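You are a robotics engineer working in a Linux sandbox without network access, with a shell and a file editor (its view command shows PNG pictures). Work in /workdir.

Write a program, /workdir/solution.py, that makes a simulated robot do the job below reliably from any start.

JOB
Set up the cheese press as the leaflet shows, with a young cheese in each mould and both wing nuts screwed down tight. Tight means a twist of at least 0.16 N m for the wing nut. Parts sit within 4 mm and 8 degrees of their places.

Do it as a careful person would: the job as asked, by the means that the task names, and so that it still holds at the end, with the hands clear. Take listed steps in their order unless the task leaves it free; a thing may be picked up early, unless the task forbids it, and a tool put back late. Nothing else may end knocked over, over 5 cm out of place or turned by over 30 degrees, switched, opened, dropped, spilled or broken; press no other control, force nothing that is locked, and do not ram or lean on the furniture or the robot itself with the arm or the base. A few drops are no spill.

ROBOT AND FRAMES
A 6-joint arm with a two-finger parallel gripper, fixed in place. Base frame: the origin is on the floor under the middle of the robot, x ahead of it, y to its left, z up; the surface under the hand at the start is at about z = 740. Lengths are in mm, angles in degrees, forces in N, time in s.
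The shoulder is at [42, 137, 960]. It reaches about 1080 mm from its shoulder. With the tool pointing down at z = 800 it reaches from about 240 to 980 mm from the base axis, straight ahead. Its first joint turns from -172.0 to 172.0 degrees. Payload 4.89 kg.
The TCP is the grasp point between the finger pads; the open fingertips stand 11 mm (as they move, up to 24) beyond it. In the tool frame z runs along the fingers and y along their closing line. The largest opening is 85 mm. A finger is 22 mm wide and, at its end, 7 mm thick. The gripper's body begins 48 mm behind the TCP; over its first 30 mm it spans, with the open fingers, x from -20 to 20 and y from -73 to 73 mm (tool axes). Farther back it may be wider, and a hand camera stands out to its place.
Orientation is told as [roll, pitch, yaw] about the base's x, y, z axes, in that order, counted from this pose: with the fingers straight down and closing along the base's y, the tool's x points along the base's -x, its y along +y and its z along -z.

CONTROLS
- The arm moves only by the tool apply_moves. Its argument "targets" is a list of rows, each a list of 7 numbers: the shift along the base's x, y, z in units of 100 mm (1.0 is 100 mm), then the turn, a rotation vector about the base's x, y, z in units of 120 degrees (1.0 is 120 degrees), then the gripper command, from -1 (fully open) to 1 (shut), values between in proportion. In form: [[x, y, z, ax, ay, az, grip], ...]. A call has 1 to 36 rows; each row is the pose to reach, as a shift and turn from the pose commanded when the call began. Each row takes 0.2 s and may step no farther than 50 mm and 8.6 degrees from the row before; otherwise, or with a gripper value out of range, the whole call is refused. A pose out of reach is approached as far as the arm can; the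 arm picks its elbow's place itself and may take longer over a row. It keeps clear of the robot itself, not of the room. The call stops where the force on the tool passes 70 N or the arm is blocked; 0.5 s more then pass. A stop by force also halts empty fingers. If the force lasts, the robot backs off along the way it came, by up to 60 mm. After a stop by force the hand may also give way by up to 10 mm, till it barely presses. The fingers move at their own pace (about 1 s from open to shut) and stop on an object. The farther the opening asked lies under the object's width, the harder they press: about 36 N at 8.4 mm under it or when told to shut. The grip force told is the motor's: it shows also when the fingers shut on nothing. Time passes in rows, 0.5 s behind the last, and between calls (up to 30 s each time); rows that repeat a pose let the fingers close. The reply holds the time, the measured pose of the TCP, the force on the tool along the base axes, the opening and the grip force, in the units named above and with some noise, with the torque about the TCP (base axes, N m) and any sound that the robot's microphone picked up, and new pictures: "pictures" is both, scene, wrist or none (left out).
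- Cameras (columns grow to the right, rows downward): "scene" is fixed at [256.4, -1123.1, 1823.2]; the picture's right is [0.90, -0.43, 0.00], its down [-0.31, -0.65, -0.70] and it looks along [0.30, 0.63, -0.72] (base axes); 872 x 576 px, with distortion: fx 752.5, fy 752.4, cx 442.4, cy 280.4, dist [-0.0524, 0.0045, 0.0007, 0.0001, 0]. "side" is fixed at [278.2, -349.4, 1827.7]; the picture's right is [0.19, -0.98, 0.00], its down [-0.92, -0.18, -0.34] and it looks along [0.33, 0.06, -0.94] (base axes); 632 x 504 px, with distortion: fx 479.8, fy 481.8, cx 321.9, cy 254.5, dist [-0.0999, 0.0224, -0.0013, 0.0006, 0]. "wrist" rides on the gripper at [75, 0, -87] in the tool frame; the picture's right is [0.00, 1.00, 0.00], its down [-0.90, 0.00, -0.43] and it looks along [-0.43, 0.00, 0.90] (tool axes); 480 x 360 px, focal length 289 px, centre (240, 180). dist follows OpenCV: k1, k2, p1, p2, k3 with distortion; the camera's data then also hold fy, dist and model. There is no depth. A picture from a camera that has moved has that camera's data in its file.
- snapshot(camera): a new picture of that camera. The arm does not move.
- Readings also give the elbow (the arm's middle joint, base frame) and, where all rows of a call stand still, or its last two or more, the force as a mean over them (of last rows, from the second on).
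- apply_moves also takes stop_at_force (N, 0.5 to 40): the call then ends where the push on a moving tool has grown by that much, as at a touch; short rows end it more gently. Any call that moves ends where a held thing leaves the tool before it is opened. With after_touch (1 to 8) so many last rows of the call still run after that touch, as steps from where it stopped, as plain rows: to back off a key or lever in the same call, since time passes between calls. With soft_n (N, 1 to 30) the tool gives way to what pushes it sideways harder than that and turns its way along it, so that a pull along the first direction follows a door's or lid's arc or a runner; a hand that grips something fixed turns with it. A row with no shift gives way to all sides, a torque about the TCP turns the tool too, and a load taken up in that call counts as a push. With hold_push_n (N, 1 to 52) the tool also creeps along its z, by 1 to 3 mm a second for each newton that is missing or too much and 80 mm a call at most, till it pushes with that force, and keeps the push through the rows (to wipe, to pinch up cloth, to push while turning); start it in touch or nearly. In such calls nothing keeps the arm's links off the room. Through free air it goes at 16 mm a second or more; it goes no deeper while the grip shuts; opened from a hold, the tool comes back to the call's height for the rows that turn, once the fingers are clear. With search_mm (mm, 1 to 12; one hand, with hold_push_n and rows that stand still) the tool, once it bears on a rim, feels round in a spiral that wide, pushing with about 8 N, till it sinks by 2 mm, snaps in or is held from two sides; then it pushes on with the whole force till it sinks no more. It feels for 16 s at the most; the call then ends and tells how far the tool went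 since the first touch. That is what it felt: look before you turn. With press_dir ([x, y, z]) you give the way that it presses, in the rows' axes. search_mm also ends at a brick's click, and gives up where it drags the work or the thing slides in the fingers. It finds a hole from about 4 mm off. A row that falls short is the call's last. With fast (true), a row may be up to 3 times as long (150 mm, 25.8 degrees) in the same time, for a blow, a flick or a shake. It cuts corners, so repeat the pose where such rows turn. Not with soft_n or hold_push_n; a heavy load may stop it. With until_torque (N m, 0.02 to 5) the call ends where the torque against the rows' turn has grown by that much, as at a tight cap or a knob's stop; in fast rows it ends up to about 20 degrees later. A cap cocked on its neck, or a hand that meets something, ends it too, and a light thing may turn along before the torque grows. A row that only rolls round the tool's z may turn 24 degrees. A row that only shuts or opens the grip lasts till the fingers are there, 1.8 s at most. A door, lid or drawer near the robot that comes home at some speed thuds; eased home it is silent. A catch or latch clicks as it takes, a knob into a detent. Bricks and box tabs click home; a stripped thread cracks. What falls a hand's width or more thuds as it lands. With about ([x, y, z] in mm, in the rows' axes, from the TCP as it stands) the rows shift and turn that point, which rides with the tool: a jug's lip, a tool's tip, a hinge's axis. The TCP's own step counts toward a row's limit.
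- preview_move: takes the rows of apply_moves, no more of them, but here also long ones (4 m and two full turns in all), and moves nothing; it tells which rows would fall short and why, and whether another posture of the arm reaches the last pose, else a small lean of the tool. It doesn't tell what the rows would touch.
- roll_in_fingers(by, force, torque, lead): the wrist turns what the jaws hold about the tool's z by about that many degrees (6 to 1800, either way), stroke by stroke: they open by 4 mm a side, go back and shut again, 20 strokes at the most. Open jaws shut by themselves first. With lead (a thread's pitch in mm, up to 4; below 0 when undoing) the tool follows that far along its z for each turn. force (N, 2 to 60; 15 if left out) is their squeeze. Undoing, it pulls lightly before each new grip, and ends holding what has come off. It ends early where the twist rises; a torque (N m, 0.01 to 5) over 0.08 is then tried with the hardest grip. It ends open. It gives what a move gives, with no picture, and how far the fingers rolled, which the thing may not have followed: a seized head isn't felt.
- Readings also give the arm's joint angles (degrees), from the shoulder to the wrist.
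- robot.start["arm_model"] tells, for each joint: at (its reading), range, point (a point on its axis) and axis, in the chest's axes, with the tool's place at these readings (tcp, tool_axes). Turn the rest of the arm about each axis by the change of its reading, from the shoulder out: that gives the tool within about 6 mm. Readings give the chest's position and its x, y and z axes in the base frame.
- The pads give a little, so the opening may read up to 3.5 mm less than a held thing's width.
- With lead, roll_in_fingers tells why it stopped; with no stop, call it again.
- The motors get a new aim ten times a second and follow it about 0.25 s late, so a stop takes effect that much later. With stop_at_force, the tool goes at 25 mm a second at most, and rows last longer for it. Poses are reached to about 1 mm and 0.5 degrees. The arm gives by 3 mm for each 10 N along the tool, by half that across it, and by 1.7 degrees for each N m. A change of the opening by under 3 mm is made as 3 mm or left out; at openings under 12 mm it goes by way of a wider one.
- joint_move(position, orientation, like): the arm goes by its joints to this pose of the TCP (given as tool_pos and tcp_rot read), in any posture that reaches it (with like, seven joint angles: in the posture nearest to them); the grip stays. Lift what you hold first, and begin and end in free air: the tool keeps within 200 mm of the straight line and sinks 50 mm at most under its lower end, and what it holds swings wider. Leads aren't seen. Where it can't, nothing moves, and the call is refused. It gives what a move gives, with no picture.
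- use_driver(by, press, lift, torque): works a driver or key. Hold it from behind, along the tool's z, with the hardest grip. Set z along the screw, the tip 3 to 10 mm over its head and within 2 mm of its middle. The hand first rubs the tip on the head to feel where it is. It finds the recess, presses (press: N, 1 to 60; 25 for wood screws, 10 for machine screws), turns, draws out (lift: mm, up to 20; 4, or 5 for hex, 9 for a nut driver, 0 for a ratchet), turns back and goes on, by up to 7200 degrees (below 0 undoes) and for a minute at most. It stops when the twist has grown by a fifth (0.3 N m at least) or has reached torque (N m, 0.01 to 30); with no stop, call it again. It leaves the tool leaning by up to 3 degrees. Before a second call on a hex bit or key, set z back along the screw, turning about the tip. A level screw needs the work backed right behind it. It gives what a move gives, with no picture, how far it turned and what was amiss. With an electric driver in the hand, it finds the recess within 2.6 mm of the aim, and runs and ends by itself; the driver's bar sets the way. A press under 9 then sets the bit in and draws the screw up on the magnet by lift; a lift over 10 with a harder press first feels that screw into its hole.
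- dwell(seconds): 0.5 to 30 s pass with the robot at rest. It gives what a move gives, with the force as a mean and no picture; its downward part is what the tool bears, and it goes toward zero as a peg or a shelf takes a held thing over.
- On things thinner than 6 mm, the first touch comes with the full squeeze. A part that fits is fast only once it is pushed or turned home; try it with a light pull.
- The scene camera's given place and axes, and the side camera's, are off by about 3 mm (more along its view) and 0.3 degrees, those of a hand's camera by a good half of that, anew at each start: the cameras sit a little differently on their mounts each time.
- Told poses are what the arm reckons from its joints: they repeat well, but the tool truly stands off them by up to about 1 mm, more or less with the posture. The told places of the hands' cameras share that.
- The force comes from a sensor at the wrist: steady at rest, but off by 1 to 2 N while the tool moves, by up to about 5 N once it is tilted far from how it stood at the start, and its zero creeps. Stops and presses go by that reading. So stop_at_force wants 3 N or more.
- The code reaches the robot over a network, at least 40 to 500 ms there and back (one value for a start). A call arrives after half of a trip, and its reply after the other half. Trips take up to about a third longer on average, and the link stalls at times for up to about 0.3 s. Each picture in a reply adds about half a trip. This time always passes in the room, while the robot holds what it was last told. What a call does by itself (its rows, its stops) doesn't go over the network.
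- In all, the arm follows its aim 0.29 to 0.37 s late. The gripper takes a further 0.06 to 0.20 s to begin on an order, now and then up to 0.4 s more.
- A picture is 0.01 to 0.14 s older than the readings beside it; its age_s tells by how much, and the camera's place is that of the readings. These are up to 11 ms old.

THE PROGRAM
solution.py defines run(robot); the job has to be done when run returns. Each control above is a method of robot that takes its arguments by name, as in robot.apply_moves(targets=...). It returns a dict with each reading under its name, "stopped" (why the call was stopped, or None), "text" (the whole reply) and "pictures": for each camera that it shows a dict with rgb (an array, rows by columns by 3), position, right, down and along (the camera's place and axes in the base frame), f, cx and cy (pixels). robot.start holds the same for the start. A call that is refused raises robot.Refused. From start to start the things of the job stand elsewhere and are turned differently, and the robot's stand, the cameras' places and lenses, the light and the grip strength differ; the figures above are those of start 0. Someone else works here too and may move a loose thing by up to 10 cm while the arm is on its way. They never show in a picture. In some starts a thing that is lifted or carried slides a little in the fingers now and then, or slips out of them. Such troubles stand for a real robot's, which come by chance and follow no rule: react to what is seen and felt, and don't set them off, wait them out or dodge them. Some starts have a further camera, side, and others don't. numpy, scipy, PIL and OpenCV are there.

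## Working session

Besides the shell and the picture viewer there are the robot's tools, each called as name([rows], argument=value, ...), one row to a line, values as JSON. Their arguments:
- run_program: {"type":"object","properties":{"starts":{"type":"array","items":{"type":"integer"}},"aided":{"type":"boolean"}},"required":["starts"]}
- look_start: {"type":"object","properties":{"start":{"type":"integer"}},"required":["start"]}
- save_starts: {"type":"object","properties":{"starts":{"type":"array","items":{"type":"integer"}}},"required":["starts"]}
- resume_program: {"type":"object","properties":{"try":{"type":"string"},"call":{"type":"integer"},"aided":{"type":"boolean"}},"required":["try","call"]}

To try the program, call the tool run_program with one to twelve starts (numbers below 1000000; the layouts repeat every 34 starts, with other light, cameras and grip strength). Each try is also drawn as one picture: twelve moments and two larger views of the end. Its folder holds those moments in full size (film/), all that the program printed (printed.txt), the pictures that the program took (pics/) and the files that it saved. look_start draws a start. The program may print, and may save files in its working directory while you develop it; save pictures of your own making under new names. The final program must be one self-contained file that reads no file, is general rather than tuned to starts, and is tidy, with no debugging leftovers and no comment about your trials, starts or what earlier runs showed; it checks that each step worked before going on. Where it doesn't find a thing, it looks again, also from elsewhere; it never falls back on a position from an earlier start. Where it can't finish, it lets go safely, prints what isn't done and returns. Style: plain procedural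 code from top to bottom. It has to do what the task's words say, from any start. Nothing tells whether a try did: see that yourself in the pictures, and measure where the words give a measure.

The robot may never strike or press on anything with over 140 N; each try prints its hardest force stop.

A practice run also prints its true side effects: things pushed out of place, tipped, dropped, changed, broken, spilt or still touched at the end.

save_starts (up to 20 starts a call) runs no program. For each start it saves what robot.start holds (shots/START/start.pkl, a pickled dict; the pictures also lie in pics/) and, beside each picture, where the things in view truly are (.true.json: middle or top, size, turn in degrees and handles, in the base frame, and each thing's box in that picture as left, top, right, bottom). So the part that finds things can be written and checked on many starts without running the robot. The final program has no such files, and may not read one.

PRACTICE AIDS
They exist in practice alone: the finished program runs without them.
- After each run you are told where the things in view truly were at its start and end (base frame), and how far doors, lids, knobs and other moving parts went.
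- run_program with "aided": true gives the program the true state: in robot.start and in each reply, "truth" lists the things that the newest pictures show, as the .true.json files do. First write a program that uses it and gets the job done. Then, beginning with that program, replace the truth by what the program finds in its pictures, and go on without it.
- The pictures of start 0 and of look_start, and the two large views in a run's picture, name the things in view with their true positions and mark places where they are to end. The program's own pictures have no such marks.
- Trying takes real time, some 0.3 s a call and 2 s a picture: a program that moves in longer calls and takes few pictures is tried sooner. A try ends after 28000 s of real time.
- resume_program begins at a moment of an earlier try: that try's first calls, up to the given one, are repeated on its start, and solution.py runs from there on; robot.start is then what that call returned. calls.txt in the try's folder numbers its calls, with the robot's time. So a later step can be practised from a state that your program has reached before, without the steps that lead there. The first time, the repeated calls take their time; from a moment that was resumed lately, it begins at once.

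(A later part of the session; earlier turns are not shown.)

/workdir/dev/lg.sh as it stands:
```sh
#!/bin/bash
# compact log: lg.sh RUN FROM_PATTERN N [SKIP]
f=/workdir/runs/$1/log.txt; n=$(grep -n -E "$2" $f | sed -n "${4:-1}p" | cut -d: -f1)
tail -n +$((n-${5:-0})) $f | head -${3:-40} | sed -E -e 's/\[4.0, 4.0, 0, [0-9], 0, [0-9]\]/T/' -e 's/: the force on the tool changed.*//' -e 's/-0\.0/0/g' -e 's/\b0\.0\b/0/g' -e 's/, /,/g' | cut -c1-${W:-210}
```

run_program(starts=[12,204,206,207,208,209,210,211,213,214,216,218])

```text
start 12: the program ran to its end; ended at 1044 s after 473 calls; force stops 0; side effects: none; picture: runs/031_start12/film.png
truly, at the start (base frame, mm): cheese press slate middle [637.0, 217.0, 834.0], turned -89.0 degrees; whey tray middle [377.0, 267.0, 750.0], turned -168.0 degrees; cheese mould middle [524.0, 456.0, 775.0], turned -109.0 degrees; young cheese middle [740.0, 529.0, 760.0], turned 128.0 degrees; beech follower middle [541.0, 641.0, 768.0], turned 89.0 degrees; press spring middle [791.0, 273.0, 756.0], turned 107.0 degrees; cheese mould middle [467.0, -80.0, 775.0], turned -168.0 degrees; young cheese middle [570.0, -147.0, 760.0], turned -168.0 degrees; beech follower middle [424.0, 143.0, 768.0], turned 123.0 degrees; press spring middle [516.0, 312.0, 756.0], turned 18.0 degrees; oak press bar middle [738.0, 250.0, 748.0], turned -90.0 degrees; wing nut middle [427.0, 561.0, 749.0], turned -168.0 degrees; wing nut middle [699.0, -135.0, 749.0], turned -124.0 degrees
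truly, at the end (base frame, mm): cheese press slate middle [637.0, 217.0, 834.0], turned -89.0 degrees; whey tray middle [637.0, 218.0, 776.0], turned 92.0 degrees; cheese mould middle [639.0, 172.0, 805.0], turned -119.0 degrees; young cheese middle [640.0, 172.0, 794.0], turned 116.0 degrees; beech follower middle [639.0, 172.0, 842.0], turned 60.0 degrees; press spring middle [634.0, 333.0, 902.0], turned 118.0 degrees; cheese mould middle [636.0, 262.0, 805.0], turned -108.0 degrees; young cheese middle [634.0, 262.0, 794.0], turned -138.0 degrees; beech follower middle [636.0, 261.0, 842.0], turned 133.0 degrees; press spring middle [640.0, 101.0, 902.0], turned -2.0 degrees; oak press bar middle [637.0, 217.0, 878.0], turned -88.0 degrees; wing nut middle [640.0, 101.0, 930.0], turned 19.0 degrees; wing nut middle [634.0, 333.0, 930.0], turned 40.0 degrees
wing nut tightened to 0.26 N m
wing nut tightened to 0.25 N m
The press is set up.
sim 1043.7 cpu 28

start 204: the program ran to its end; ended at 1126 s after 560 calls; force stops 0; side effects: none; picture: runs/031_start204/film.png
truly, at the start (base frame, mm): cheese press slate middle [581.0, -173.0, 834.0], turned -97.0 degrees; whey tray middle [635.0, 123.0, 750.0], turned -119.0 degrees; cheese mould middle [388.0, 3.0, 775.0], turned 64.0 degrees; young cheese middle [893.0, 26.0, 760.0], turned -47.0 degrees; beech follower middle [462.0, 140.0, 768.0], turned -154.0 degrees; press spring middle [421.0, -122.0, 756.0], turned 176.0 degrees; cheese mould middle [534.0, -489.0, 775.0], turned -130.0 degrees; young cheese middle [596.0, -595.0, 760.0], turned 113.0 degrees; beech follower middle [432.0, -317.0, 768.0], turned -32.0 degrees; press spring middle [631.0, -418.0, 756.0],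 turned -22.0 degrees; oak press bar middle [741.0, -268.0, 748.0], turned -105.0 degrees; wing nut middle [755.0, -56.0, 749.0], turned -19.0 degrees; wing nut middle [530.0, -394.0, 749.0], turned 63.0 degrees
truly, at the end (base frame, mm): cheese press slate middle [581.0, -172.0, 834.0], turned -97.0 degrees; whey tray middle [581.0, -172.0, 776.0], turned -96.0 degrees; cheese mould middle [586.0, -127.0, 805.0], turned 64.0 degrees; young cheese middle [576.0, -216.0, 794.0], turned -107.0 degrees; beech follower middle [576.0, -216.0, 842.0], turned 176.0 degrees; press spring middle [566.0, -287.0, 902.0], turned -173.0 degrees; cheese mould middle [576.0, -216.0, 805.0], turned -150.0 degrees; young cheese middle [587.0, -128.0, 794.0], turned 134.0 degrees; beech follower middle [586.0, -127.0, 842.0], turned -2.0 degrees; press spring middle [595.0, -57.0, 902.0], turned 8.0 degrees; oak press bar middle [581.0, -172.0, 878.0], turned -97.0 degrees; wing nut middle [595.0, -57.0, 930.0], turned -178.0 degrees; wing nut middle [567.0, -288.0, 930.0], turned 157.0 degrees
Trouble: the mould has shifted.
Trouble: the cheese has left the fingers.
Trouble: the cheese has left the fingers.
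Trouble: the cheese has left the fingers.
wing nut tightened to 0.28 N m
wing nut tightened to 0.25 N m
The press is set up.
sim 1125.3 cpu 40

start 206: the program ran to its end; ended at 963 s after 526 calls; force stops 0; side effects: none; picture: runs/031_start206/film.png
truly, at the start (base frame, mm): cheese press slate middle [739.0, 261.0, 834.0], turned -88.0 degrees; whey tray middle [498.0, 192.0, 750.0], turned 20.0 degrees; cheese mould middle [626.0, 508.0, 775.0], turned 18.0 degrees; young cheese middle [805.0, 561.0, 760.0], turned 49.0 degrees; beech follower middle [483.0, 377.0, 768.0], turned 126.0 degrees; press spring middle [643.0, 437.0, 756.0], turned 112.0 degrees; cheese mould middle [614.0, -43.0, 775.0], turned -44.0 degrees; young cheese middle [751.0, 66.0, 760.0], turned -14.0 degrees; beech follower middle [584.0, 74.0, 768.0], turned 175.0 degrees; press spring middle [621.0, -137.0, 756.0], turned 101.0 degrees; oak press bar middle [887.0, 336.0, 748.0], turned -80.0 degrees; wing nut middle [770.0, 462.0, 749.0], turned -91.0 degrees; wing nut middle [785.0, -65.0, 749.0], turned 127.0 degrees
truly, at the end (base frame, mm): cheese press slate middle [739.0, 260.0, 834.0], turned -88.0 degrees; whey tray middle [739.0, 260.0, 776.0], turned 93.0 degrees; cheese mould middle [736.0, 305.0, 805.0], turned -12.0 degrees; young cheese middle [735.0, 306.0, 794.0], turned 19.0 degrees; beech follower middle [737.0, 305.0, 842.0], turned 106.0 degrees; press spring middle [744.0, 144.0, 902.0], turned 92.0 degrees; cheese mould middle [740.0, 216.0, 805.0], turned 7.0 degrees; young cheese middle [741.0, 215.0, 794.0], turned -17.0 degrees; beech follower middle [741.0, 216.0, 842.0], turned -165.0 degrees; press spring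 middle [735.0, 375.0, 902.0], turned 151.0 degrees; oak press bar middle [739.0, 260.0, 878.0], turned -88.0 degrees; wing nut middle [743.0, 145.0, 930.0], turned -162.0 degrees; wing nut middle [735.0, 376.0, 930.0], turned 38.0 degrees
wing nut tightened to 0.26 N m
wing nut tightened to 0.25 N m
The press is set up.
sim 962.7 cpu 31

start 207: the program ran to its end; ended at 1037 s after 531 calls; force stops 0; side effects: none; picture: runs/031_start207/film.png
truly, at the start (base frame, mm): cheese press slate middle [725.0, 315.0, 834.0], turned -86.0 degrees; whey tray middle [501.0, 260.0, 750.0], turned 18.0 degrees; cheese mould middle [945.0, 489.0, 775.0], turned -28.0 degrees; young cheese middle [523.0, 490.0, 760.0], turned 122.0 degrees; beech follower middle [615.0, 524.0, 768.0], turned -8.0 degrees; press spring middle [606.0, 435.0, 756.0], turned -102.0 degrees; cheese mould middle [593.0, 40.0, 775.0], turned 6.0 degrees; young cheese middle [703.0, -20.0, 760.0], turned -2.0 degrees; beech follower middle [510.0, -18.0, 768.0], turned -96.0 degrees; press spring middle [925.0, 285.0, 756.0], turned -21.0 degrees; oak press bar middle [838.0, 300.0, 748.0], turned -90.0 degrees; wing nut middle [574.0, 628.0, 749.0], turned -79.0 degrees; wing nut middle [709.0, 93.0, 749.0], turned 6.0 degrees; cheese press leaflet middle [1001.0, -11.0, 873.0], turned -92.0 degrees
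truly, at the end (base frame, mm): cheese press slate middle [725.0, 315.0, 834.0], turned -86.0 degrees; whey tray middle [725.0, 314.0, 776.0], turned 95.0 degrees; cheese mould middle [728.0, 269.0, 805.0], turned 7.0 degrees; young cheese middle [723.0, 358.0, 794.0], turned 79.0 degrees; beech follower middle [729.0, 269.0, 842.0], turned -18.0 degrees; press spring middle [734.0, 198.0, 902.0], turned -120.0 degrees; cheese mould middle [722.0, 358.0, 805.0], turned 26.0 degrees; young cheese middle [729.0, 268.0, 794.0], turned 48.0 degrees; beech follower middle [722.0, 359.0, 842.0], turned -56.0 degrees; press spring middle [717.0, 430.0, 902.0], turned -14.0 degrees; oak press bar middle [725.0, 314.0, 878.0], turned -86.0 degrees; wing nut middle [717.0, 430.0, 930.0], turned 35.0 degrees; wing nut middle [734.0, 199.0, 930.0], turned -158.0 degrees
wing nut tightened to 0.26 N m
wing nut tightened to 0.28 N m
The press is set up.
sim 1036.2 cpu 32

start 208: the program ran to its end; ended at 1152 s after 550 calls; force stops 0; side effects: none; picture: runs/031_start208/film.png
truly, at the start (base frame, mm): cheese press slate middle [664.0, 289.0, 834.0], turned -90.0 degrees; whey tray middle [432.0, 270.0, 750.0], turned 63.0 degrees; cheese mould middle [421.0, 490.0, 775.0], turned 172.0 degrees; young cheese middle [641.0, 561.0, 760.0], turned -101.0 degrees; beech follower middle [853.0, 556.0, 768.0], turned 154.0 degrees; press spring middle [781.0, 354.0, 756.0], turned 94.0 degrees; cheese mould middle [439.0, -3.0, 775.0], turned 54.0 degrees; young cheese middle [765.0, -90.0, 760.0], turned 49.0 degrees; beech follower middle [601.0, 6.0, 768.0], turned 63.0 degrees; press spring middle [663.0, 15.0, 756.0], turned 95.0 degrees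; oak press bar middle [780.0, 135.0, 748.0], turned -92.0 degrees; wing nut middle [926.0, 400.0, 749.0], turned -131.0 degrees; wing nut middle [574.0, 119.0, 749.0], turned 8.0 degrees; cheese press leaflet middle [930.0, -75.0, 873.0], turned -89.0 degrees
truly, at the end (base frame, mm): cheese press slate middle [664.0, 289.0, 834.0], turned -90.0 degrees; whey tray middle [664.0, 289.0, 776.0], turned 89.0 degrees; cheese mould middle [664.0, 334.0, 805.0], turned 132.0 degrees; young cheese middle [662.0, 244.0, 794.0], turned -112.0 degrees; beech follower middle [664.0, 334.0, 842.0], turned 130.0 degrees; press spring middle [665.0, 404.0, 902.0], turned 109.0 degrees; cheese mould middle [663.0, 244.0, 805.0], turned 109.0 degrees; beech follower middle [663.0, 244.0, 842.0], turned 52.0 degrees; press spring middle [663.0, 173.0, 902.0], turned 114.0 degrees; oak press bar middle [664.0, 289.0, 878.0], turned -90.0 degrees; wing nut middle [665.0, 405.0, 930.0], turned -18.0 degrees; wing nut middle [663.0, 173.0, 930.0], turned 25.0 degrees
Trouble: the follower has left the fingers.
Trouble: the follower is not where it was.
wing nut tightened to 0.25 N m
wing nut tightened to 0.26 N m
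The press is set up.
sim 1151.6 cpu 33

start 209: the program ran to its end; ended at 1703 s after 898 calls; force stops 0; side effects: press cheese1 on the floor; press cheese2 on the floor; press cheese1 was dropped, not set down; press cheese2 was dropped, not set down; picture: runs/031_start209/film.png
truly, at the start (base frame, mm): cheese press slate middle [673.0, 250.0, 834.0], turned -90.0 degrees; whey tray middle [434.0, 336.0, 750.0], turned -2.0 degrees; cheese mould middle [764.0, 482.0, 775.0], turned -70.0 degrees; young cheese middle [492.0, 636.0, 760.0], turned 34.0 degrees; beech follower middle [426.0, 460.0, 768.0], turned 81.0 degrees; press spring middle [561.0, 256.0, 756.0], turned 145.0 degrees; cheese mould middle [461.0, 136.0, 775.0], turned -32.0 degrees; young cheese middle [629.0, 21.0, 760.0], turned 60.0 degrees; beech follower middle [509.0, -116.0, 768.0], turned 159.0 degrees; press spring middle [630.0, -114.0, 756.0], turned -112.0 degrees; oak press bar middle [850.0, 418.0, 748.0], turned -90.0 degrees; wing nut middle [661.0, 584.0, 749.0], turned 25.0 degrees; wing nut middle [720.0, -65.0, 749.0], turned 69.0 degrees
truly, at the end (base frame, mm): cheese press slate middle [673.0, 250.0, 834.0], turned -90.0 degrees; whey tray middle [674.0, 250.0, 776.0], turned -90.0 degrees; cheese mould middle [673.0, 296.0, 805.0], turned -61.0 degrees; young cheese middle [309.0, 1388.0, 26.0], turned 86.0 degrees; beech follower middle [673.0, 295.0, 802.0], turned 78.0 degrees; press spring middle [561.0, 256.0, 756.0], turned 146.0 degrees; cheese mould middle [678.0, 204.0, 809.0], turned -15.0 degrees; young cheese middle [-289.0, 82.0, 26.0], turned -110.0 degrees; beech follower middle [509.0, -116.0, 768.0], turned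 159.0 degrees; press spring middle [630.0, -114.0, 756.0], turned -112.0 degrees; oak press bar middle [850.0, 418.0, 748.0], turned -90.0 degrees; wing nut middle [565.0, 506.0, 751.0], turned 59.0 degrees; wing nut middle [494.0, 20.0, 751.0], turned 145.0 degrees
Trouble: the cheese has left the fingers.
Trouble: the cheese does not go in.
Trouble: the cheese does not go in.
Trouble: the cheese does not go in.
Trouble: the cheese has left the fingers.
Trouble: the cheese does not go in.
Trouble: the cheese has left the fingers.
Trouble: the follower does not sit in its place.
Trouble: the follower does not sit in its place.
Trouble: the follower does not sit in its place.
Trouble: the follower does not sit in its place.
Trouble: the follower does not sit in its place.
Trouble: the follower does not sit in its place.
Trouble: the follower does not sit in its place.
Trouble: the follower does not sit in its place.
Trouble: the follower does not sit in its place.
Trouble: the follower does not sit in its place.
Gave up: too many mishaps. Not done: set a follower on a cheese; measure the rods; lay the bar on the followers; slip a spring over a rod; start a wing nut on a rod; screw a wing nut down tight.
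sim 1702.8 cpu 143

start 210: the program ran to its end; ended at 1043 s after 522 calls; force stops 0; side effects: none; picture: runs/031_start210/film.png
truly, at the start (base frame, mm): cheese press slate middle [731.0, 200.0, 834.0], turned -90.0 degrees; whey tray middle [532.0, 278.0, 750.0], turned 88.0 degrees; cheese mould middle [476.0, 449.0, 775.0], turned 105.0 degrees; young cheese middle [643.0, 515.0, 760.0], turned -158.0 degrees; beech follower middle [671.0, 416.0, 768.0], turned -105.0 degrees; press spring middle [927.0, 350.0, 756.0], turned -54.0 degrees; cheese mould middle [600.0, 65.0, 775.0], turned 140.0 degrees; young cheese middle [582.0, -41.0, 760.0], turned 45.0 degrees; beech follower middle [761.0, -36.0, 768.0], turned -2.0 degrees; press spring middle [622.0, 186.0, 756.0], turned 175.0 degrees; oak press bar middle [832.0, 176.0, 748.0], turned -90.0 degrees; wing nut middle [728.0, 564.0, 749.0], turned 168.0 degrees; wing nut middle [690.0, -5.0, 749.0], turned -171.0 degrees
truly, at the end (base frame, mm): cheese press slate middle [731.0, 200.0, 834.0], turned -90.0 degrees; whey tray middle [731.0, 199.0, 776.0], turned 89.0 degrees; cheese mould middle [731.0, 154.0, 805.0], turned 104.0 degrees; young cheese middle [732.0, 244.0, 794.0], turned 174.0 degrees; beech follower middle [731.0, 154.0, 842.0], turned -104.0 degrees; press spring middle [730.0, 316.0, 902.0], turned -45.0 degrees; cheese mould middle [732.0, 244.0, 805.0], turned 150.0 degrees; young cheese middle [731.0, 154.0, 794.0], turned 75.0 degrees; beech follower middle [731.0, 244.0, 842.0], turned 18.0 degrees; press spring middle [730.0, 84.0, 902.0], turned 166.0 degrees; oak press bar middle [731.0, 199.0, 878.0], turned -90.0 degrees; wing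 nut middle [731.0, 316.0, 930.0], turned 32.0 degrees; wing nut middle [731.0, 84.0, 930.0], turned -164.0 degrees
wing nut tightened to 0.26 N m
wing nut tightened to 0.28 N m
The press is set up.
sim 1042.2 cpu 32

start 211: the program ran to its end; ended at 1053 s after 503 calls; force stops 0; side effects: none; picture: runs/031_start211/film.png
truly, at the start (base frame, mm): cheese press slate middle [679.0, 216.0, 834.0], turned -94.0 degrees; whey tray middle [453.0, 169.0, 750.0], turned 29.0 degrees; cheese mould middle [640.0, 437.0, 775.0], turned -2.0 degrees; young cheese middle [740.0, 518.0, 760.0], turned -31.0 degrees; beech follower middle [505.0, 432.0, 768.0], turned -163.0 degrees; press spring middle [605.0, 589.0, 756.0], turned -94.0 degrees; cheese mould middle [538.0, 11.0, 775.0], turned 92.0 degrees; young cheese middle [656.0, -108.0, 760.0], turned -121.0 degrees; beech follower middle [754.0, -203.0, 768.0], turned -71.0 degrees; press spring middle [687.0, 27.0, 756.0], turned -93.0 degrees; oak press bar middle [810.0, 261.0, 748.0], turned -87.0 degrees; wing nut middle [738.0, 402.0, 749.0], turned -90.0 degrees; wing nut middle [617.0, -1.0, 749.0], turned -137.0 degrees
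truly, at the end (base frame, mm): cheese press slate middle [678.0, 216.0, 834.0], turned -94.0 degrees; whey tray middle [678.0, 216.0, 776.0], turned 86.0 degrees; cheese mould middle [681.0, 261.0, 805.0], turned -32.0 degrees; young cheese middle [680.0, 262.0, 794.0], turned -63.0 degrees; beech follower middle [681.0, 261.0, 842.0], turned 177.0 degrees; press spring middle [670.0, 100.0, 902.0], turned -134.0 degrees; cheese mould middle [675.0, 171.0, 805.0], turned 131.0 degrees; young cheese middle [675.0, 170.0, 794.0], turned -80.0 degrees; beech follower middle [675.0, 171.0, 842.0], turned -31.0 degrees; press spring middle [685.0, 332.0, 902.0], turned -65.0 degrees; oak press bar middle [678.0, 215.0, 878.0], turned -94.0 degrees; wing nut middle [686.0, 332.0, 930.0], turned 36.0 degrees; wing nut middle [670.0, 100.0, 930.0], turned 34.0 degrees
wing nut tightened to 0.25 N m
wing nut tightened to 0.25 N m
The press is set up.
sim 1052.9 cpu 30

start 213: the program ran to its end; ended at 1062 s after 532 calls; force stops 0; side effects: none; picture: runs/031_start213/film.png
truly, at the start (base frame, mm): cheese press slate middle [689.0, 226.0, 834.0], turned -89.0 degrees; whey tray middle [501.0, 357.0, 750.0], turned -90.0 degrees; cheese mould middle [695.0, 623.0, 775.0], turned -123.0 degrees; young cheese middle [999.0, 333.0, 760.0], turned -17.0 degrees; beech follower middle [945.0, 211.0, 768.0], turned 69.0 degrees; press spring middle [870.0, 454.0, 756.0], turned 119.0 degrees; cheese mould middle [756.0, -5.0, 775.0], turned 100.0 degrees; young cheese middle [497.0, 90.0, 760.0], turned -153.0 degrees; beech follower middle [500.0, 186.0, 768.0], turned -43.0 degrees; press spring middle [664.0, -98.0, 756.0], turned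 174.0 degrees; oak press bar middle [811.0, 268.0, 748.0], turned -92.0 degrees; wing nut middle [690.0, 445.0, 749.0], turned 97.0 degrees; wing nut middle [845.0, 79.0, 749.0], turned 98.0 degrees; cheese press leaflet middle [979.0, -62.0, 873.0], turned -91.0 degrees
truly, at the end (base frame, mm): cheese press slate middle [689.0, 226.0, 834.0], turned -89.0 degrees; whey tray middle [690.0, 226.0, 776.0], turned -89.0 degrees; cheese mould middle [690.0, 181.0, 805.0], turned -123.0 degrees; young cheese middle [691.0, 179.0, 794.0], turned -9.0 degrees; beech follower middle [690.0, 181.0, 842.0], turned 69.0 degrees; press spring middle [688.0, 341.0, 902.0], turned 88.0 degrees; cheese mould middle [690.0, 271.0, 805.0], turned 109.0 degrees; young cheese middle [690.0, 270.0, 794.0], turned -123.0 degrees; beech follower middle [689.0, 270.0, 842.0], turned -43.0 degrees; press spring middle [691.0, 110.0, 902.0], turned -176.0 degrees; oak press bar middle [689.0, 225.0, 878.0], turned -90.0 degrees; wing nut middle [690.0, 110.0, 930.0], turned 80.0 degrees; wing nut middle [688.0, 342.0, 930.0], turned 35.0 degrees
Trouble: the spring has shifted.
wing nut tightened to 0.27 N m
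wing nut tightened to 0.26 N m
The press is set up.
sim 1061.7 cpu 40

start 214: the program ran to its end; ended at 1008 s after 536 calls; force stops 0; side effects: none; picture: runs/031_start214/film.png
truly, at the start (base frame, mm): cheese press slate middle [672.0, 305.0, 834.0], turned -85.0 degrees; whey tray middle [432.0, 353.0, 750.0], turned 26.0 degrees; cheese mould middle [838.0, 487.0, 775.0], turned -76.0 degrees; young cheese middle [531.0, 660.0, 760.0], turned 53.0 degrees; beech follower middle [656.0, 604.0, 768.0], turned -152.0 degrees; press spring middle [524.0, 539.0, 756.0], turned -5.0 degrees; cheese mould middle [485.0, -24.0, 775.0], turned 24.0 degrees; young cheese middle [711.0, 23.0, 760.0], turned -15.0 degrees; beech follower middle [914.0, 298.0, 768.0], turned 76.0 degrees; press spring middle [466.0, 98.0, 756.0], turned 178.0 degrees; oak press bar middle [803.0, 288.0, 748.0], turned -94.0 degrees; wing nut middle [527.0, 490.0, 749.0], turned 0.0 degrees; wing nut middle [471.0, 189.0, 749.0], turned -2.0 degrees
truly, at the end (base frame, mm): cheese press slate middle [672.0, 305.0, 834.0], turned -85.0 degrees; whey tray middle [672.0, 305.0, 776.0], turned 95.0 degrees; cheese mould middle [675.0, 260.0, 805.0], turned -37.0 degrees; young cheese middle [667.0, 350.0, 794.0], turned 27.0 degrees; beech follower middle [666.0, 349.0, 842.0], turned -172.0 degrees; press spring middle [662.0, 420.0, 902.0], turned -26.0 degrees; cheese mould middle [666.0, 350.0, 805.0], turned 57.0 degrees; young cheese middle [675.0, 259.0, 794.0], turned 14.0 degrees; beech follower middle [676.0, 259.0, 842.0], turned 76.0 degrees; press spring middle [682.0, 190.0, 902.0], turned -163.0 degrees; oak press bar middle [672.0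, 305.0, 878.0], turned -85.0 degrees; wing nut middle [662.0, 420.0, 930.0], turned 42.0 degrees; wing nut middle [682.0, 189.0, 930.0], turned 24.0 degrees
Trouble: the mould is not where it was.
wing nut tightened to 0.25 N m
wing nut tightened to 0.27 N m
The press is set up.
sim 1008.1 cpu 36

start 216: the program ran to its end; ended at 930 s after 515 calls; force stops 0; side effects: none; picture: runs/031_start216/film.png
truly, at the start (base frame, mm): cheese press slate middle [637.0, 217.0, 834.0], turned -89.0 degrees; whey tray middle [377.0, 267.0, 750.0], turned -168.0 degrees; cheese mould middle [524.0, 456.0, 775.0], turned -109.0 degrees; young cheese middle [740.0, 529.0, 760.0], turned 128.0 degrees; beech follower middle [541.0, 641.0, 768.0], turned 89.0 degrees; press spring middle [791.0, 273.0, 756.0], turned 107.0 degrees; cheese mould middle [467.0, -80.0, 775.0], turned -168.0 degrees; young cheese middle [570.0, -147.0, 760.0], turned -168.0 degrees; beech follower middle [424.0, 143.0, 768.0], turned 123.0 degrees; press spring middle [516.0, 312.0, 756.0], turned 18.0 degrees; oak press bar middle [738.0, 250.0, 748.0], turned -90.0 degrees; wing nut middle [427.0, 561.0, 749.0], turned -168.0 degrees; wing nut middle [699.0, -135.0, 749.0], turned -124.0 degrees; cheese press leaflet middle [889.0, -77.0, 873.0], turned -94.0 degrees
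truly, at the end (base frame, mm): cheese press slate middle [637.0, 217.0, 834.0], turned -89.0 degrees; whey tray middle [637.0, 217.0, 776.0], turned 92.0 degrees; cheese mould middle [639.0, 172.0, 805.0], turned -123.0 degrees; young cheese middle [637.0, 263.0, 794.0], turned 110.0 degrees; beech follower middle [638.0, 172.0, 842.0], turned 49.0 degrees; press spring middle [634.0, 332.0, 902.0], turned 118.0 degrees; cheese mould middle [636.0, 262.0, 805.0], turned -108.0 degrees; young cheese middle [640.0, 172.0, 794.0], turned -121.0 degrees; beech follower middle [636.0, 261.0, 842.0], turned 133.0 degrees; press spring middle [639.0, 101.0, 902.0], turned 8.0 degrees; oak press bar middle [637.0, 216.0, 878.0], turned -88.0 degrees; wing nut middle [640.0, 101.0, 930.0], turned 17.0 degrees; wing nut middle [634.0, 333.0, 930.0], turned 37.0 degrees
wing nut tightened to 0.26 N m
wing nut tightened to 0.31 N m
The press is set up.
sim 929.5 cpu 30

start 218: the program ran to its end; ended at 1004 s after 482 calls; force stops 0; side effects: none; picture: runs/031_start218/film.png
truly, at the start (base frame, mm): cheese press slate middle [684.0, -6.0, 834.0], turned -86.0 degrees; whey tray middle [471.0, -71.0, 750.0], turned 4.0 degrees; cheese mould middle [516.0, 233.0, 775.0], turned 56.0 degrees; young cheese middle [686.0, 362.0, 760.0], turned 71.0 degrees; beech follower middle [539.0, 113.0, 768.0], turned 88.0 degrees; press spring middle [910.0, 136.0, 756.0], turned 160.0 degrees; cheese mould middle [552.0, -217.0, 775.0], turned -30.0 degrees; young cheese middle [666.0, -467.0, 760.0], turned -93.0 degrees; beech follower middle [608.0, -339.0, 768.0], turned 63.0 degrees; press spring middle [480.0, -344.0, 756.0], turned -173.0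 degrees; oak press bar middle [799.0, -48.0, 748.0], turned -92.0 degrees; wing nut middle [435.0, 51.0, 749.0], turned 100.0 degrees; wing nut middle [918.0, -28.0, 749.0], turned 175.0 degrees
truly, at the end (base frame, mm): cheese press slate middle [684.0, -6.0, 834.0], turned -86.0 degrees; whey tray middle [683.0, -5.0, 776.0], turned 94.0 degrees; cheese mould middle [680.0, 40.0, 805.0], turned 46.0 degrees; young cheese middle [685.0, -51.0, 794.0], turned 38.0 degrees; beech follower middle [680.0, 40.0, 842.0], turned 80.0 degrees; press spring middle [676.0, 109.0, 902.0], turned 168.0 degrees; cheese mould middle [685.0, -51.0, 805.0], turned 40.0 degrees; young cheese middle [681.0, 40.0, 794.0], turned -75.0 degrees; beech follower middle [685.0, -51.0, 842.0], turned 104.0 degrees; press spring middle [691.0, -122.0, 902.0], turned -141.0 degrees; oak press bar middle [685.0, -7.0, 878.0], turned -86.0 degrees; wing nut middle [691.0, -121.0, 930.0], turned 178.0 degrees; wing nut middle [676.0, 110.0, 930.0], turned -162.0 degrees
Trouble: the mould has shifted.
Trouble: the follower has left the fingers.
wing nut tightened to 0.27 N m
wing nut tightened to 0.25 N m
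The press is set up.
sim 1004.0 cpu 31
```

```bash
cd /workdir; W=190 dev/lg.sh 031_start209 '^put_in cheese' 150 1 0 | grep -v "^  fit .* T s="
```

```text
put_in cheese mould  cpu 19
take cheese tilt0 c0 cpu 19
    116 t254.5 n2 [673.3,204.6,898.6] [-0.1,0,48.6] F [0.4,-0.2,-0.6] T 0 w 65.7 0.1 
    117 t259.3 n19 [629.4,21.1,849.5] [0.1,0,32.3] F [0.2,-0.2,0.2] T 0.02 w 65.7 0 
    118 LOOK 40
    119 t261.3 n3 [629.2,22.0,830.7] [0.1,-0.1,32.3] F [0.1,-0.6,0] T 0.02 w 65.7 0 
    120 t264.8 n13 stop_=5 [629.2,21.9,785.2] [0.1,-0.1,32.3] F [0.5,0,0] T 0.04 w 65.7 0.1 
  lower short 0.2
    121 LOOK 41
  fit cheese v1 [1.5,1.5,0,0,0,0] s=0.84 moved [0.2,0.2,0] [0,0,0] at [629.6,21.9,739.9] 
    122 t266.9 n2 [629.2,22.0,785.3] [0.1,-0.1,32.3] F [0.3,-0.4,0.2] T 0.03 w 50.1 0.5 
    123 t268.8 n2 [629.2,21.9,785.3] [0.1,-0.1,32.3] F [0.5,-0.5,0.1] T 0.03 w 53.6 0 
    124 t270.4 n2 [629.2,21.9,785.3] [0.1,-0.1,32.3] F [0.3,-0.4,-0.1] T 0.04 w 49.7 5.1 
    125 LOOK 42
  fit cheese v1 [1,0.5,0.1,0.3,0.3,1] s=0.81 moved [0.1,-0.1,0] [0,0,0] at [629.6,22.1,739.9] 
    126 t272.3 n3 [628.7,22.0,815.0] [0.1,0,32.3] F [0.2,-0.1,-1.6] T 01 w 49.7 4.4 
insert cheese mould   cpu 19
    127 t276.2 n24 [665.6,248.2,1010.2] [-0.2,0.4,41.3] F [0.6,-0.3,-0.3] T 0.01 w 47.6 0.1 heard: thud | stopped in row 15: the held thing left the tool; the commanded pose is now the measu
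!! insert the cheese has left the fingers
!! put_in the cheese has left the fingers
recover cpu 19
    128 t278.0 n2 [665.7,248.2,1009.9] [-0.2,0.3,41.3] F [0.6,-0.8,-0.5] T 0.01 w 64.7 0.1 heard: thud
    129 t279.9 n5 [665.8,248.3,1075.2] [-0.2,0.3,41.3] F [0.5,-0.4,-1.1] T 0 w 64.7 0 
    130 t282.6 n9 [660.0,205.5,990.7] [-0.1,0.1,82.3] F [0.2,-0.5,-0.5] T 0.03 w 64.7 0 
    131 t284.4 n2 [660.0,205.6,990.7] [-0.1,0.1,82.3] F [0.5,-0.4,0] T 0.03 w 85.2 0 
    132 LOOK 43
    133 t287.9 n11 [626.1,232.4,989.6] [0,-0.1,22.1] F [0.3,-1.0,-0.9] T 0.01 w 85.2 0 
    134 LOOK 44
    135 t291.6 n11 [631.8,275.1,990.5] [0,0.3,-37.8] F [-0.1,-0.6,-0.5] T 0.01 w 85.2 0.1 
    136 LOOK 45
  detect cheese []
search_table cpu 20
    137 t296.1 n12 [419.5,-39.5,1130.1] [0,-0.2,0.2] F [0.4,-0.4,-0.6] T 0.01 w 85.2 0.1 
    138 LOOK 46
    139 t299.5 n10 [420.4,250.5,1129.8] [0,0.1,0.1] F [0.1,-1.1,-0.6] T 0.02 w 85.2 0.1 
    140 LOOK 47
    141 t303.1 n10 [420.0,540.0,1130.0] [-0.2,0.1,-0.1] F [0.1,-0.5,-0.5] T 0.03 w 85.2 0.2 
    142 LOOK 48
    143 t306.2 n9 [661.6,504.1,1129.9] [0,-0.3,-0.2] F [-0.2,-0.4,-0.2] T 0.02 w 85.2 0.1 
    144 LOOK 49
    145 t309.4 n9 [679.9,250.6,1129.5] [0.1,0.2,0] F [-0.3,-0.4,-0.5] T 0.02 w 85.2 0.1 
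    146 LOOK 50
    147 t312.5 n9 [680.1,-19.4,1130.1] [-0.1,0,0] F [0.1,0,-0.6] T 0.02 w 85.2 0.1 
    148 LOOK 51
  detect cheese []
  detect cheese []
    149 t320.9 n10 [389.8,-39.2,1130.0] [0.2,0,29.9] F [0.4,-0.4,-0.4] T 0.03 w 85.2 0.1 
    150 LOOK 52
    151 t324.3 n10 [389.9,250.4,1129.9] [0.1,0.1,30.1] F [0.1,-0.8,-0.5] T 0.01 w 85.2 0.1 
    152 LOOK 53
    153 t327.6 n10 [390.2,540.4,1129.3] [-0.2,0,30.0] F [0.2,-1.1,-0.6] T 0.02 w 85.2 0.1 
    154 LOOK 54
    155 t330.8 n9 [648.8,518.7,1130.1] [-0.1,0.2,29.9] F [-0.1,-0.4,-0.5] T 0.02 w 85.2 0.1 
    156 LOOK 55
    157 t334.0 n9 [650.0,250.5,1129.8] [-0.1,-0.3,30.3] F [-0.1,-0.5,0.1] T 0.02 w 85.2 0 
    158 LOOK 56
    159 t337.2 n9 [649.6,-19.8,1129.9] [-0.1,-0.3,30.3] F [0.1,-0.3,-0.7] T 0.02 w 85.2 0.2 
    160 LOOK 57
  detect cheese []
  detect cheese []
    161 t345.6 n12 [389.8,-40.1,1129.8] [0.2,-0.2,-30.0] F [0.7,-0.6,-0.2] T 01 w 85.2 0 
    162 LOOK 58
    163 t348.9 n10 [389.8,251.0,1129.8] [-0.1,0,-30.1] F [0.2,-0.9,-0.5] T 01 w 85.2 0.1 
    164 LOOK 59
    165 t352.3 n10 [390.0,540.6,1129.6] [0,-0.1,-30.1] F [0,-1.0,-0.3] T 0.02 w 85.2 0 
    166 LOOK 60
    167 t355.4 n9 [648.7,518.9,1130.2] [0,0.1,-30.1] F [0.1,-0.8,-0.4] T 0.02 w 85.2 0.2 
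    168 LOOK 61
    169 t358.6 n9 [650.5,250.5,1129.8] [0.1,0.1,-29.9] F [0.3,0,-0.2] T 0.01 w 85.2 0 
    170 LOOK 62
    171 t361.8 n9 [649.8,-19.8,1129.8] [0.1,0.1,-30.0] F [0,-0.1,-0.3] T 0.01 w 85.2 0.1 
    172 LOOK 63
  detect cheese []
  detect cheese []
put_in cheese mould  cpu 34
    173 t369.7 n12 [679.3,297.8,939.1] [0,0.1,25.5] F [0.5,-0.9,-0.1] T 0.01 w 85.2 0.1 
    174 LOOK 64
check_seated cheese mould  cpu 34
    175 LOOK 65
  cheese_shows False
    176 t373.7 n11 [674.0,301.1,918.5] [0.2,0.2,85.7] F [0.3,-0.6,-0.6] T 0.02 w 85.2 0 
    177 LOOK 66
    178 t377.3 n11 [678.4,297.7,918.1] [-0.1,0,25.6] F [0,-0.4,-0.4] T 0.01 w 85.2 0 
    179 LOOK 67
    180 t382.1 n17 [678.3,292.4,917.8] [-0.2,-0.1,-34.3] F [0.4,-0.4,-0.2] T 0.04 w 85.2 0.1 
    181 LOOK 68
  cheese_shows True
put_in cheese mould  cpu 35
take cheese tilt0 c0 cpu 35
    182 t384.4 n2 [678.3,292.4,917.9] [-0.1,-0.1,-34.3] F [-0.1,-0.3,-0.3] T 0.03 w 65.3 0 
    183 t389.9 n23 [491.6,636.5,849.6] [0.1,-0.1,-4.0] F [0.4,-0.2,0] T 0.04 w 65.3 0 
    184 LOOK 69
    185 t391.9 n3 [491.8,635.5,830.2] [0.1,-0.1,-4.0] F [-0.1,-0.1,0.1] T 0.03 w 65.3 0.1 
    186 t395.4 n13 stop_=5 [492.0,636.4,785.2] [0.1,-0.1,-4.0] F [0.1,-0.2,0.2] T 0.02 w 65.3 0.1 
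  lower short 0.2
    187 LOOK 70
  fit cheese v1 [1.5,1.5,0,0,0,0] s=0.82 moved [0.5,-0.2,0] [0,0,0] at [492.2,636.0,739.9] 
    188 t398.6 n2 [492.1,636.4,785.6] [0.1,-0.1,-4.0] F [0,-0.7,-0.1] T 0.02 w 50.1 3.2 stopped in row 2: the held thing left the tool; the commanded pose is now the measured one
    189 t400.1 n2 [492.1,636.4,785.5] [0.1,-0.1,-4.0] F [0.2,-0.4,-0.1] T 0.02 w 54.9 0 
    190 t402.4 n2 [492.1,636.4,785.6] [0.1,-0.1,-4.0] F [0.1,-0.7,-0.2] T 0.02 w 50.1 4.0 
    191 LOOK 71
  fit cheese v1 [1,0.5,0.1,0.3,0.3,1] s=0.79 moved [0.1,-0.1,0] [0,0,0] at [492.3,636.3,739.9] 
    192 t404.5 n3 [491.9,636.5,815.7] [0.1,-0.1,-4.0] F [-0.1,0,-1.5] T 0 w 50.1 4.1 
insert cheese mould   cpu 35
    193 t410.1 n23 [673.1,205.3,910.4] [0,-0.1,-43.7] F [0.5,0,-1.0] T 0.03 w 50.1 3.7 
    194 LOOK 72
  fit cheese v1 [0.1,0.1,0.1,0.1,0.3,0.2] s=0.79 moved [0,0,0] [0,0,0] at [673.2,205.1,864.7] 
  check_grasp support 0.79/0.79 grasp [-0.1,-0.1,45.7] 
  fit mould v1 [0.4,0.4,0,0,0,0] s=0.61 moved [-0.2,-0.2,0] [0,0,0] at [673.2,204.5,769.9] 
  check_base slate support 0.87
    195 t412.2 n3 [672.9,205.1,897.2] [0,-0.1,-44.3] F [0.1,-0.9,-1.5] T 0.02 w 50.1 4.2 
    196 t416.4 n15 stop_=4 [673.7,205.1,866.8] [0,-0.1,-44.3] F [-0.3,-0.4,-0.2] T 0.01 w 50.1 4.0 stopped in row 15
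  lower short 3.8
    197 LOOK 73
  fit cheese v1 [0.1,0.1,0.1,0.1,0.3,0.2] s=0.63 moved [0,0,0] [0,0,0] at [673.7,204.9,821.1] 
  fit cheese v1 [3,0.2,3,0.1,5,0.5] s=0.63 moved [0.1,-0.1,-0.3] [-0.7,-0.7,0] at [674.1,204.5,820.7] 
  check_grasp support 0.63/0.79 grasp [-0.1,-0.1,45.7] 
    198 t418.5 n3 [672.9,204.7,901.1] [0,-0.1,-44.2] F [-0.1,-0.5,-2.0] T 0.01 w 50.1 4.3 
insert cheese mould   cpu 35
    199 t420.0 n3 [673.2,204.0,911.3] [0,-0.1,-44.3] F [-0.2,-0.1,-2.0] T 0.03 w 50.1 3.7 
    200 LOOK 74
  fit cheese v1 [0.1,0.1,0.1,0.1,0.3,0.2] s=0.79 moved [0,0,0] [0,0,0] at [673.2,203.8,865.5] 
  check_grasp support 0.79/0.79 grasp [-0.1,-0.1,45.8] 
  fit mould v1 [0.4,0.4,0,0,0,0] s=0.51 moved [-0.3,-0.2,0] [0,0,0] at [672.9,204.3,769.9] 
  check_base slate support 0.90
    201 t422.1 n3 [672.6,204.4,897.6] [0,-0.1,-44.3] F [-0.3,0,-1.0] T 0.03 w 50.1 3.9 
    202 t426.1 n15 stop_=4 [672.3,204.1,867.0] [0,-0.1,-44.3] F [0.2,-0.4,-1.0] T 0.03 w 50.1 3.7 stopped in row 15
  lower short 4.0
    203 LOOK 75
  fit cheese v1 [0.1,0.1,0.1,0.1,0.3,0.2] s=0.63 moved [0,0,0] [0,0,0] at [672.3,203.9,821.2] 
  fit cheese v1 [3,0.2,3,0.1,5,0.5] s=0.63 moved [0.1,-0.1,-0.3] [-0.7,-0.7,0] at [672.7,203.5,820.9] 
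  check_grasp support 0.63/0.79 grasp [-0.1,-0.1,45.8] 
    204 t428.1 n3 [672.3,204.3,900.5] [0,-0.1,-44.3] F [0.1,-0.1,-2.3] T 0.01 w 50.1 3.6 
insert cheese mould   cpu 36
    205 t429.7 n3 [673.4,204.4,910.9] [0,-0.1,-44.3] F [0.1,-0.1,-1.8] T 0.01 w 50.1 3.7 
    206 LOOK 76
  fit cheese v1 [0.1,0.1,0.1,0.1,0.3,0.2] s=0.81 moved [0,0,0] [0,0,0] at [673.4,204.2,865.1] 
  check_grasp support 0.81/0.79 grasp [-0.1,-0.1,45.8] 
  fit mould v1 [0.4,0.4,0,0,0,0] s=0.52 moved [-0.2,0.1,0] [0,0,0] at [672.7,204.4,769.9] 
  check_base slate support 0.90
    207 t431.7 n3 [673.3,204.6,897.1] [0,-0.1,-44.3] F [0,0.1,-1.0] T 0.04 w 50.1 4.0 
    208 t435.8 n15 stop_=4 [672.6,204.8,867.0] [0,-0.1,-44.2] F [0,-0.1,-0.2] T 0.02 w 50.1 3.2 stopped in row 15
  lower short 4.0
    209 LOOK 77
  fit cheese v1 [0.1,0.1,0.1,0.1,0.3,0.2] s=0.63 moved [0,0,0] [0,0,0] at [672.6,204.6,821.2] 
  fit cheese v1 [3,0.2,3,0.1,5,0.5] s=0.63 moved [0.1,-0.1,-0.3] [-0.7,-0.7,0] at [673.0,204.2,820.9] 
```

View /workdir/runs/031_start209/film.png

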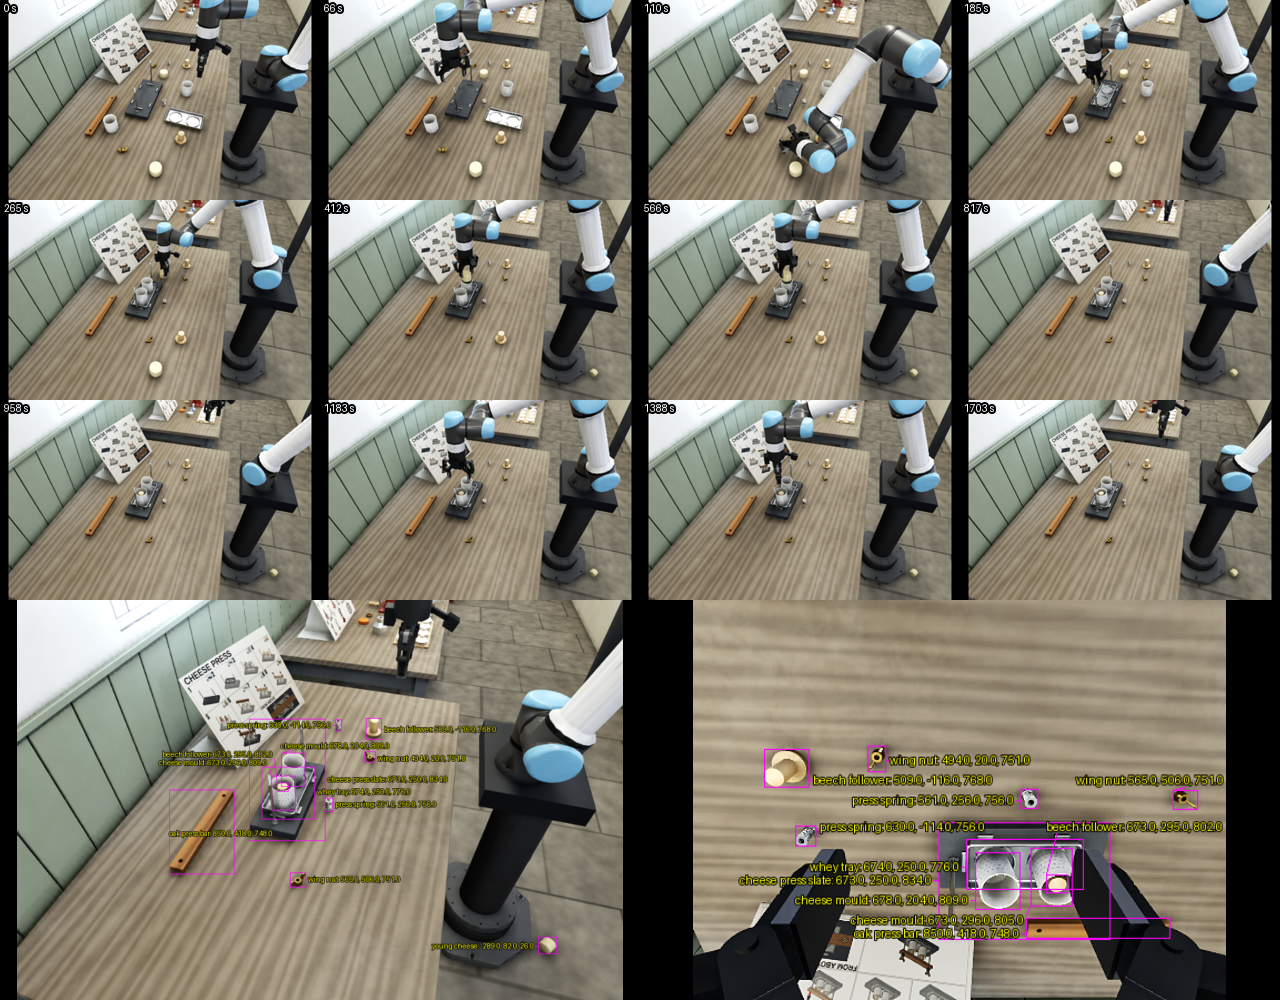

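```bash
cd /workdir; python3 - <<'E'
import glob,re,collections
import numpy as np
picks=collections.Counter(); slips=collections.Counter(); slides=collections.defaultdict(list); per=collections.Counter(); ev={}
for d in sorted(glob.glob('runs/02[2-9]_start*')+glob.glob('runs/03*_start*')):
    try: txt=open(d+'/log.txt').read().split('\n'); pr=open(d+'/printed.txt').read().split('\n')
    except: continue
    drops=[int(re.search(r'call (\d+)',l).group(1)) for l in pr if l.startswith('DROP')]
    call=0; cur=None; E=[]; n=0; g=None
    for i,l in enumerate(txt):
        m=re.match(r'\s+(\d+) t([\d.]+) n(\d+)',l)
        if m: call=int(m.group(1))
        m=re.match(r'  fit (.*?) v1 \[(1|0.2), 0.5, 0.1',l)
        if m: cur=m.group(1); picks[cur]+=1; n+=1; g=None
        m=re.match(r'  fit (.*?) v1 \[0.5, 0.1, 0.5',l)
        if m:
            j=next(k for k in range(i,i+4) if 'check_grasp' in txt[k]); z=eval(re.search(r'grasp (\[.*?\])',txt[j]).group(1))
            slides[cur].append(z[2]); E.append(f'{n}:{cur[-4:]}~{z[2]}')
        if l.startswith('!!') and 'left the fingers' in l and not txt[i-1].startswith('!!') and not any(abs(call-c)<3 for c in drops):
            slips[cur]+=1; E.append(f'{n}:{cur[-4:]}!')
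    if E: print(d[5:],' '.join(E))
for k in picks: print(k,picks[k],slips[k],len(slides[k]),slides[k])
E
```

```text
022_start47 6: nut! 8:tray~36.3 12:eese!
022_start52 3:ould!
022_start56 15:ring! 16:ring~40.0 18: nut~32.0
022_start64 1:ould~86.6 2:ower! 13:bar!
022_start74 1: nut~14.8 5:ould!
022_start77 8:ould~65.8
022_start80 3:tray~42.6
022_start84 1:ould~62.5
022_start89 7:ould~66.9
022_start93 2: nut~25.5 5:tray~31.5 12:bar~29.3 14:ring~42.1
022_start95 6:tray~36.1 10:eese! 16:ring~40.8
023_start121 2: nut~15.0 9:eese! 12:ower~61.0 14:ring!
023_start125 11:bar~28.4 15:ring~39.6 19:ring!
023_start130 1:bar~30.3 8:ould! 13:ower~63.3 17:ring! 18:ring~22.3
023_start134 9:ower~70.3 11:ring~40.5 13: nut~31.4
023_start52 1:ower!
023_start74 1: nut~14.4 4:tray~31.6
023_start93 8:ould! 11:eese~47.3 12:ower~61.0
023_start95 1:ower! 2:ower~57.5 10:eese~50.4 16:ring~40.4
024_start125 1: nut~15.5 4:tray~43.8 5:ould~65.9
024_start138 4:tray~31.9
024_start139 5:tray~31.2
024_start140 8:eese! 12:ower~64.8
024_start141 1: nut~14.5 4:ould! 7:eese!
024_start143 4:ould~67.2 11:ring!
024_start150 3:tray~31.6
024_start52 7:tray~37.3 8:ould~68.0 19: nut~29.6
024_start93 1:ould! 3: nut~24.7 6:tray~36.1 12:ower~65.0
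026_start171 4:tray~37.2
026_start178 5:tray~33.5
026_start181 13:ring~39.8
026_start183 3: nut! 9:tray~31.9 12:eese!
026_start195 3:ould~61.9 6:tray! 7:tray~36.2 8:ould~68.6
026_start200 1:ould~85.4
027_start12 4:ould~65.7
027_start14 3:tray~31.1 10:eese!
027_start15 4:tray~31.3
027_start2 1:eese! 4:tray~31.0 6:ould~67.1
027_start20 21:ring!
027_start32 2: nut~14.2 5:ould~65.1 8:eese~48.0 21:ring~30.8
027_start4 1:ower~58.3 7:tray~37.7 17:ring~9.5
027_start5 1: nut~14.1 3:tray~36.2 4:ould! 6:ould!
027_start7 3:tray~31.5
028_start11 1:ould! 5:tray!
028_start14 2:tray~30.5
028_start16 4:tray~31.6 10:ould~63.2 11:eese~48.1
028_start3 4:tray! 8:ould!
028_start8 2: nut~21.3 10:ould~69.2
029_start5 1:ould! 4:ower~54.3
030_start15 4:tray~31.2
030_start2 1:eese! 16:ring!
031_start204 7:eese! 8:eese! 9:eese!
031_start208 4:tray~40.0 9:ower!
031_start209 3:tray~31.6 6:eese! 7:eese~49.0 9:eese! 10:eese!
031_start213 16:ring~39.3
031_start216 3:tray~33.9 3:tray~38.9 7:eese~50.5
031_start218 1: nut~24.9 3:tray~31.6 9:ower! 12:ring~49.2
bar 85 1 3 [29.3, 28.4, 30.3]
follower 186 5 9 [61.0, 63.3, 70.3, 61.0, 57.5, 64.8, 65.0, 58.3, 54.3]
wing nut 348 2 14 [32.0, 14.8, 25.5, 15.0, 31.4, 14.4, 15.5, 14.5, 29.6, 24.7, 14.2, 14.1, 21.3, 24.9]
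spring 176 7 12 [40.0, 42.1, 40.8, 39.6, 22.3, 40.5, 40.4, 39.8, 30.8, 9.5, 39.3, 49.2]
tray 85 3 29 [36.3, 42.6, 31.5, 36.1, 31.6, 43.8, 31.9, 31.2, 31.6, 37.3, 36.1, 37.2, 33.5, 31.9, 36.2, 31.1, 31.3, 31.0, 37.7, 36.2, 31.5, 30.5, 31.6, 31.2, 40.0, 31.6, 33.9, 38.9, 31.6]
mould 215 11 15 [86.6, 65.8, 62.5, 66.9, 65.9, 67.2, 68.0, 61.9, 68.6, 85.4, 65.7, 67.1, 65.1, 63.2, 69.2]
cheese 185 15 6 [47.3, 50.4, 48.0, 48.1, 49.0, 50.5]
```

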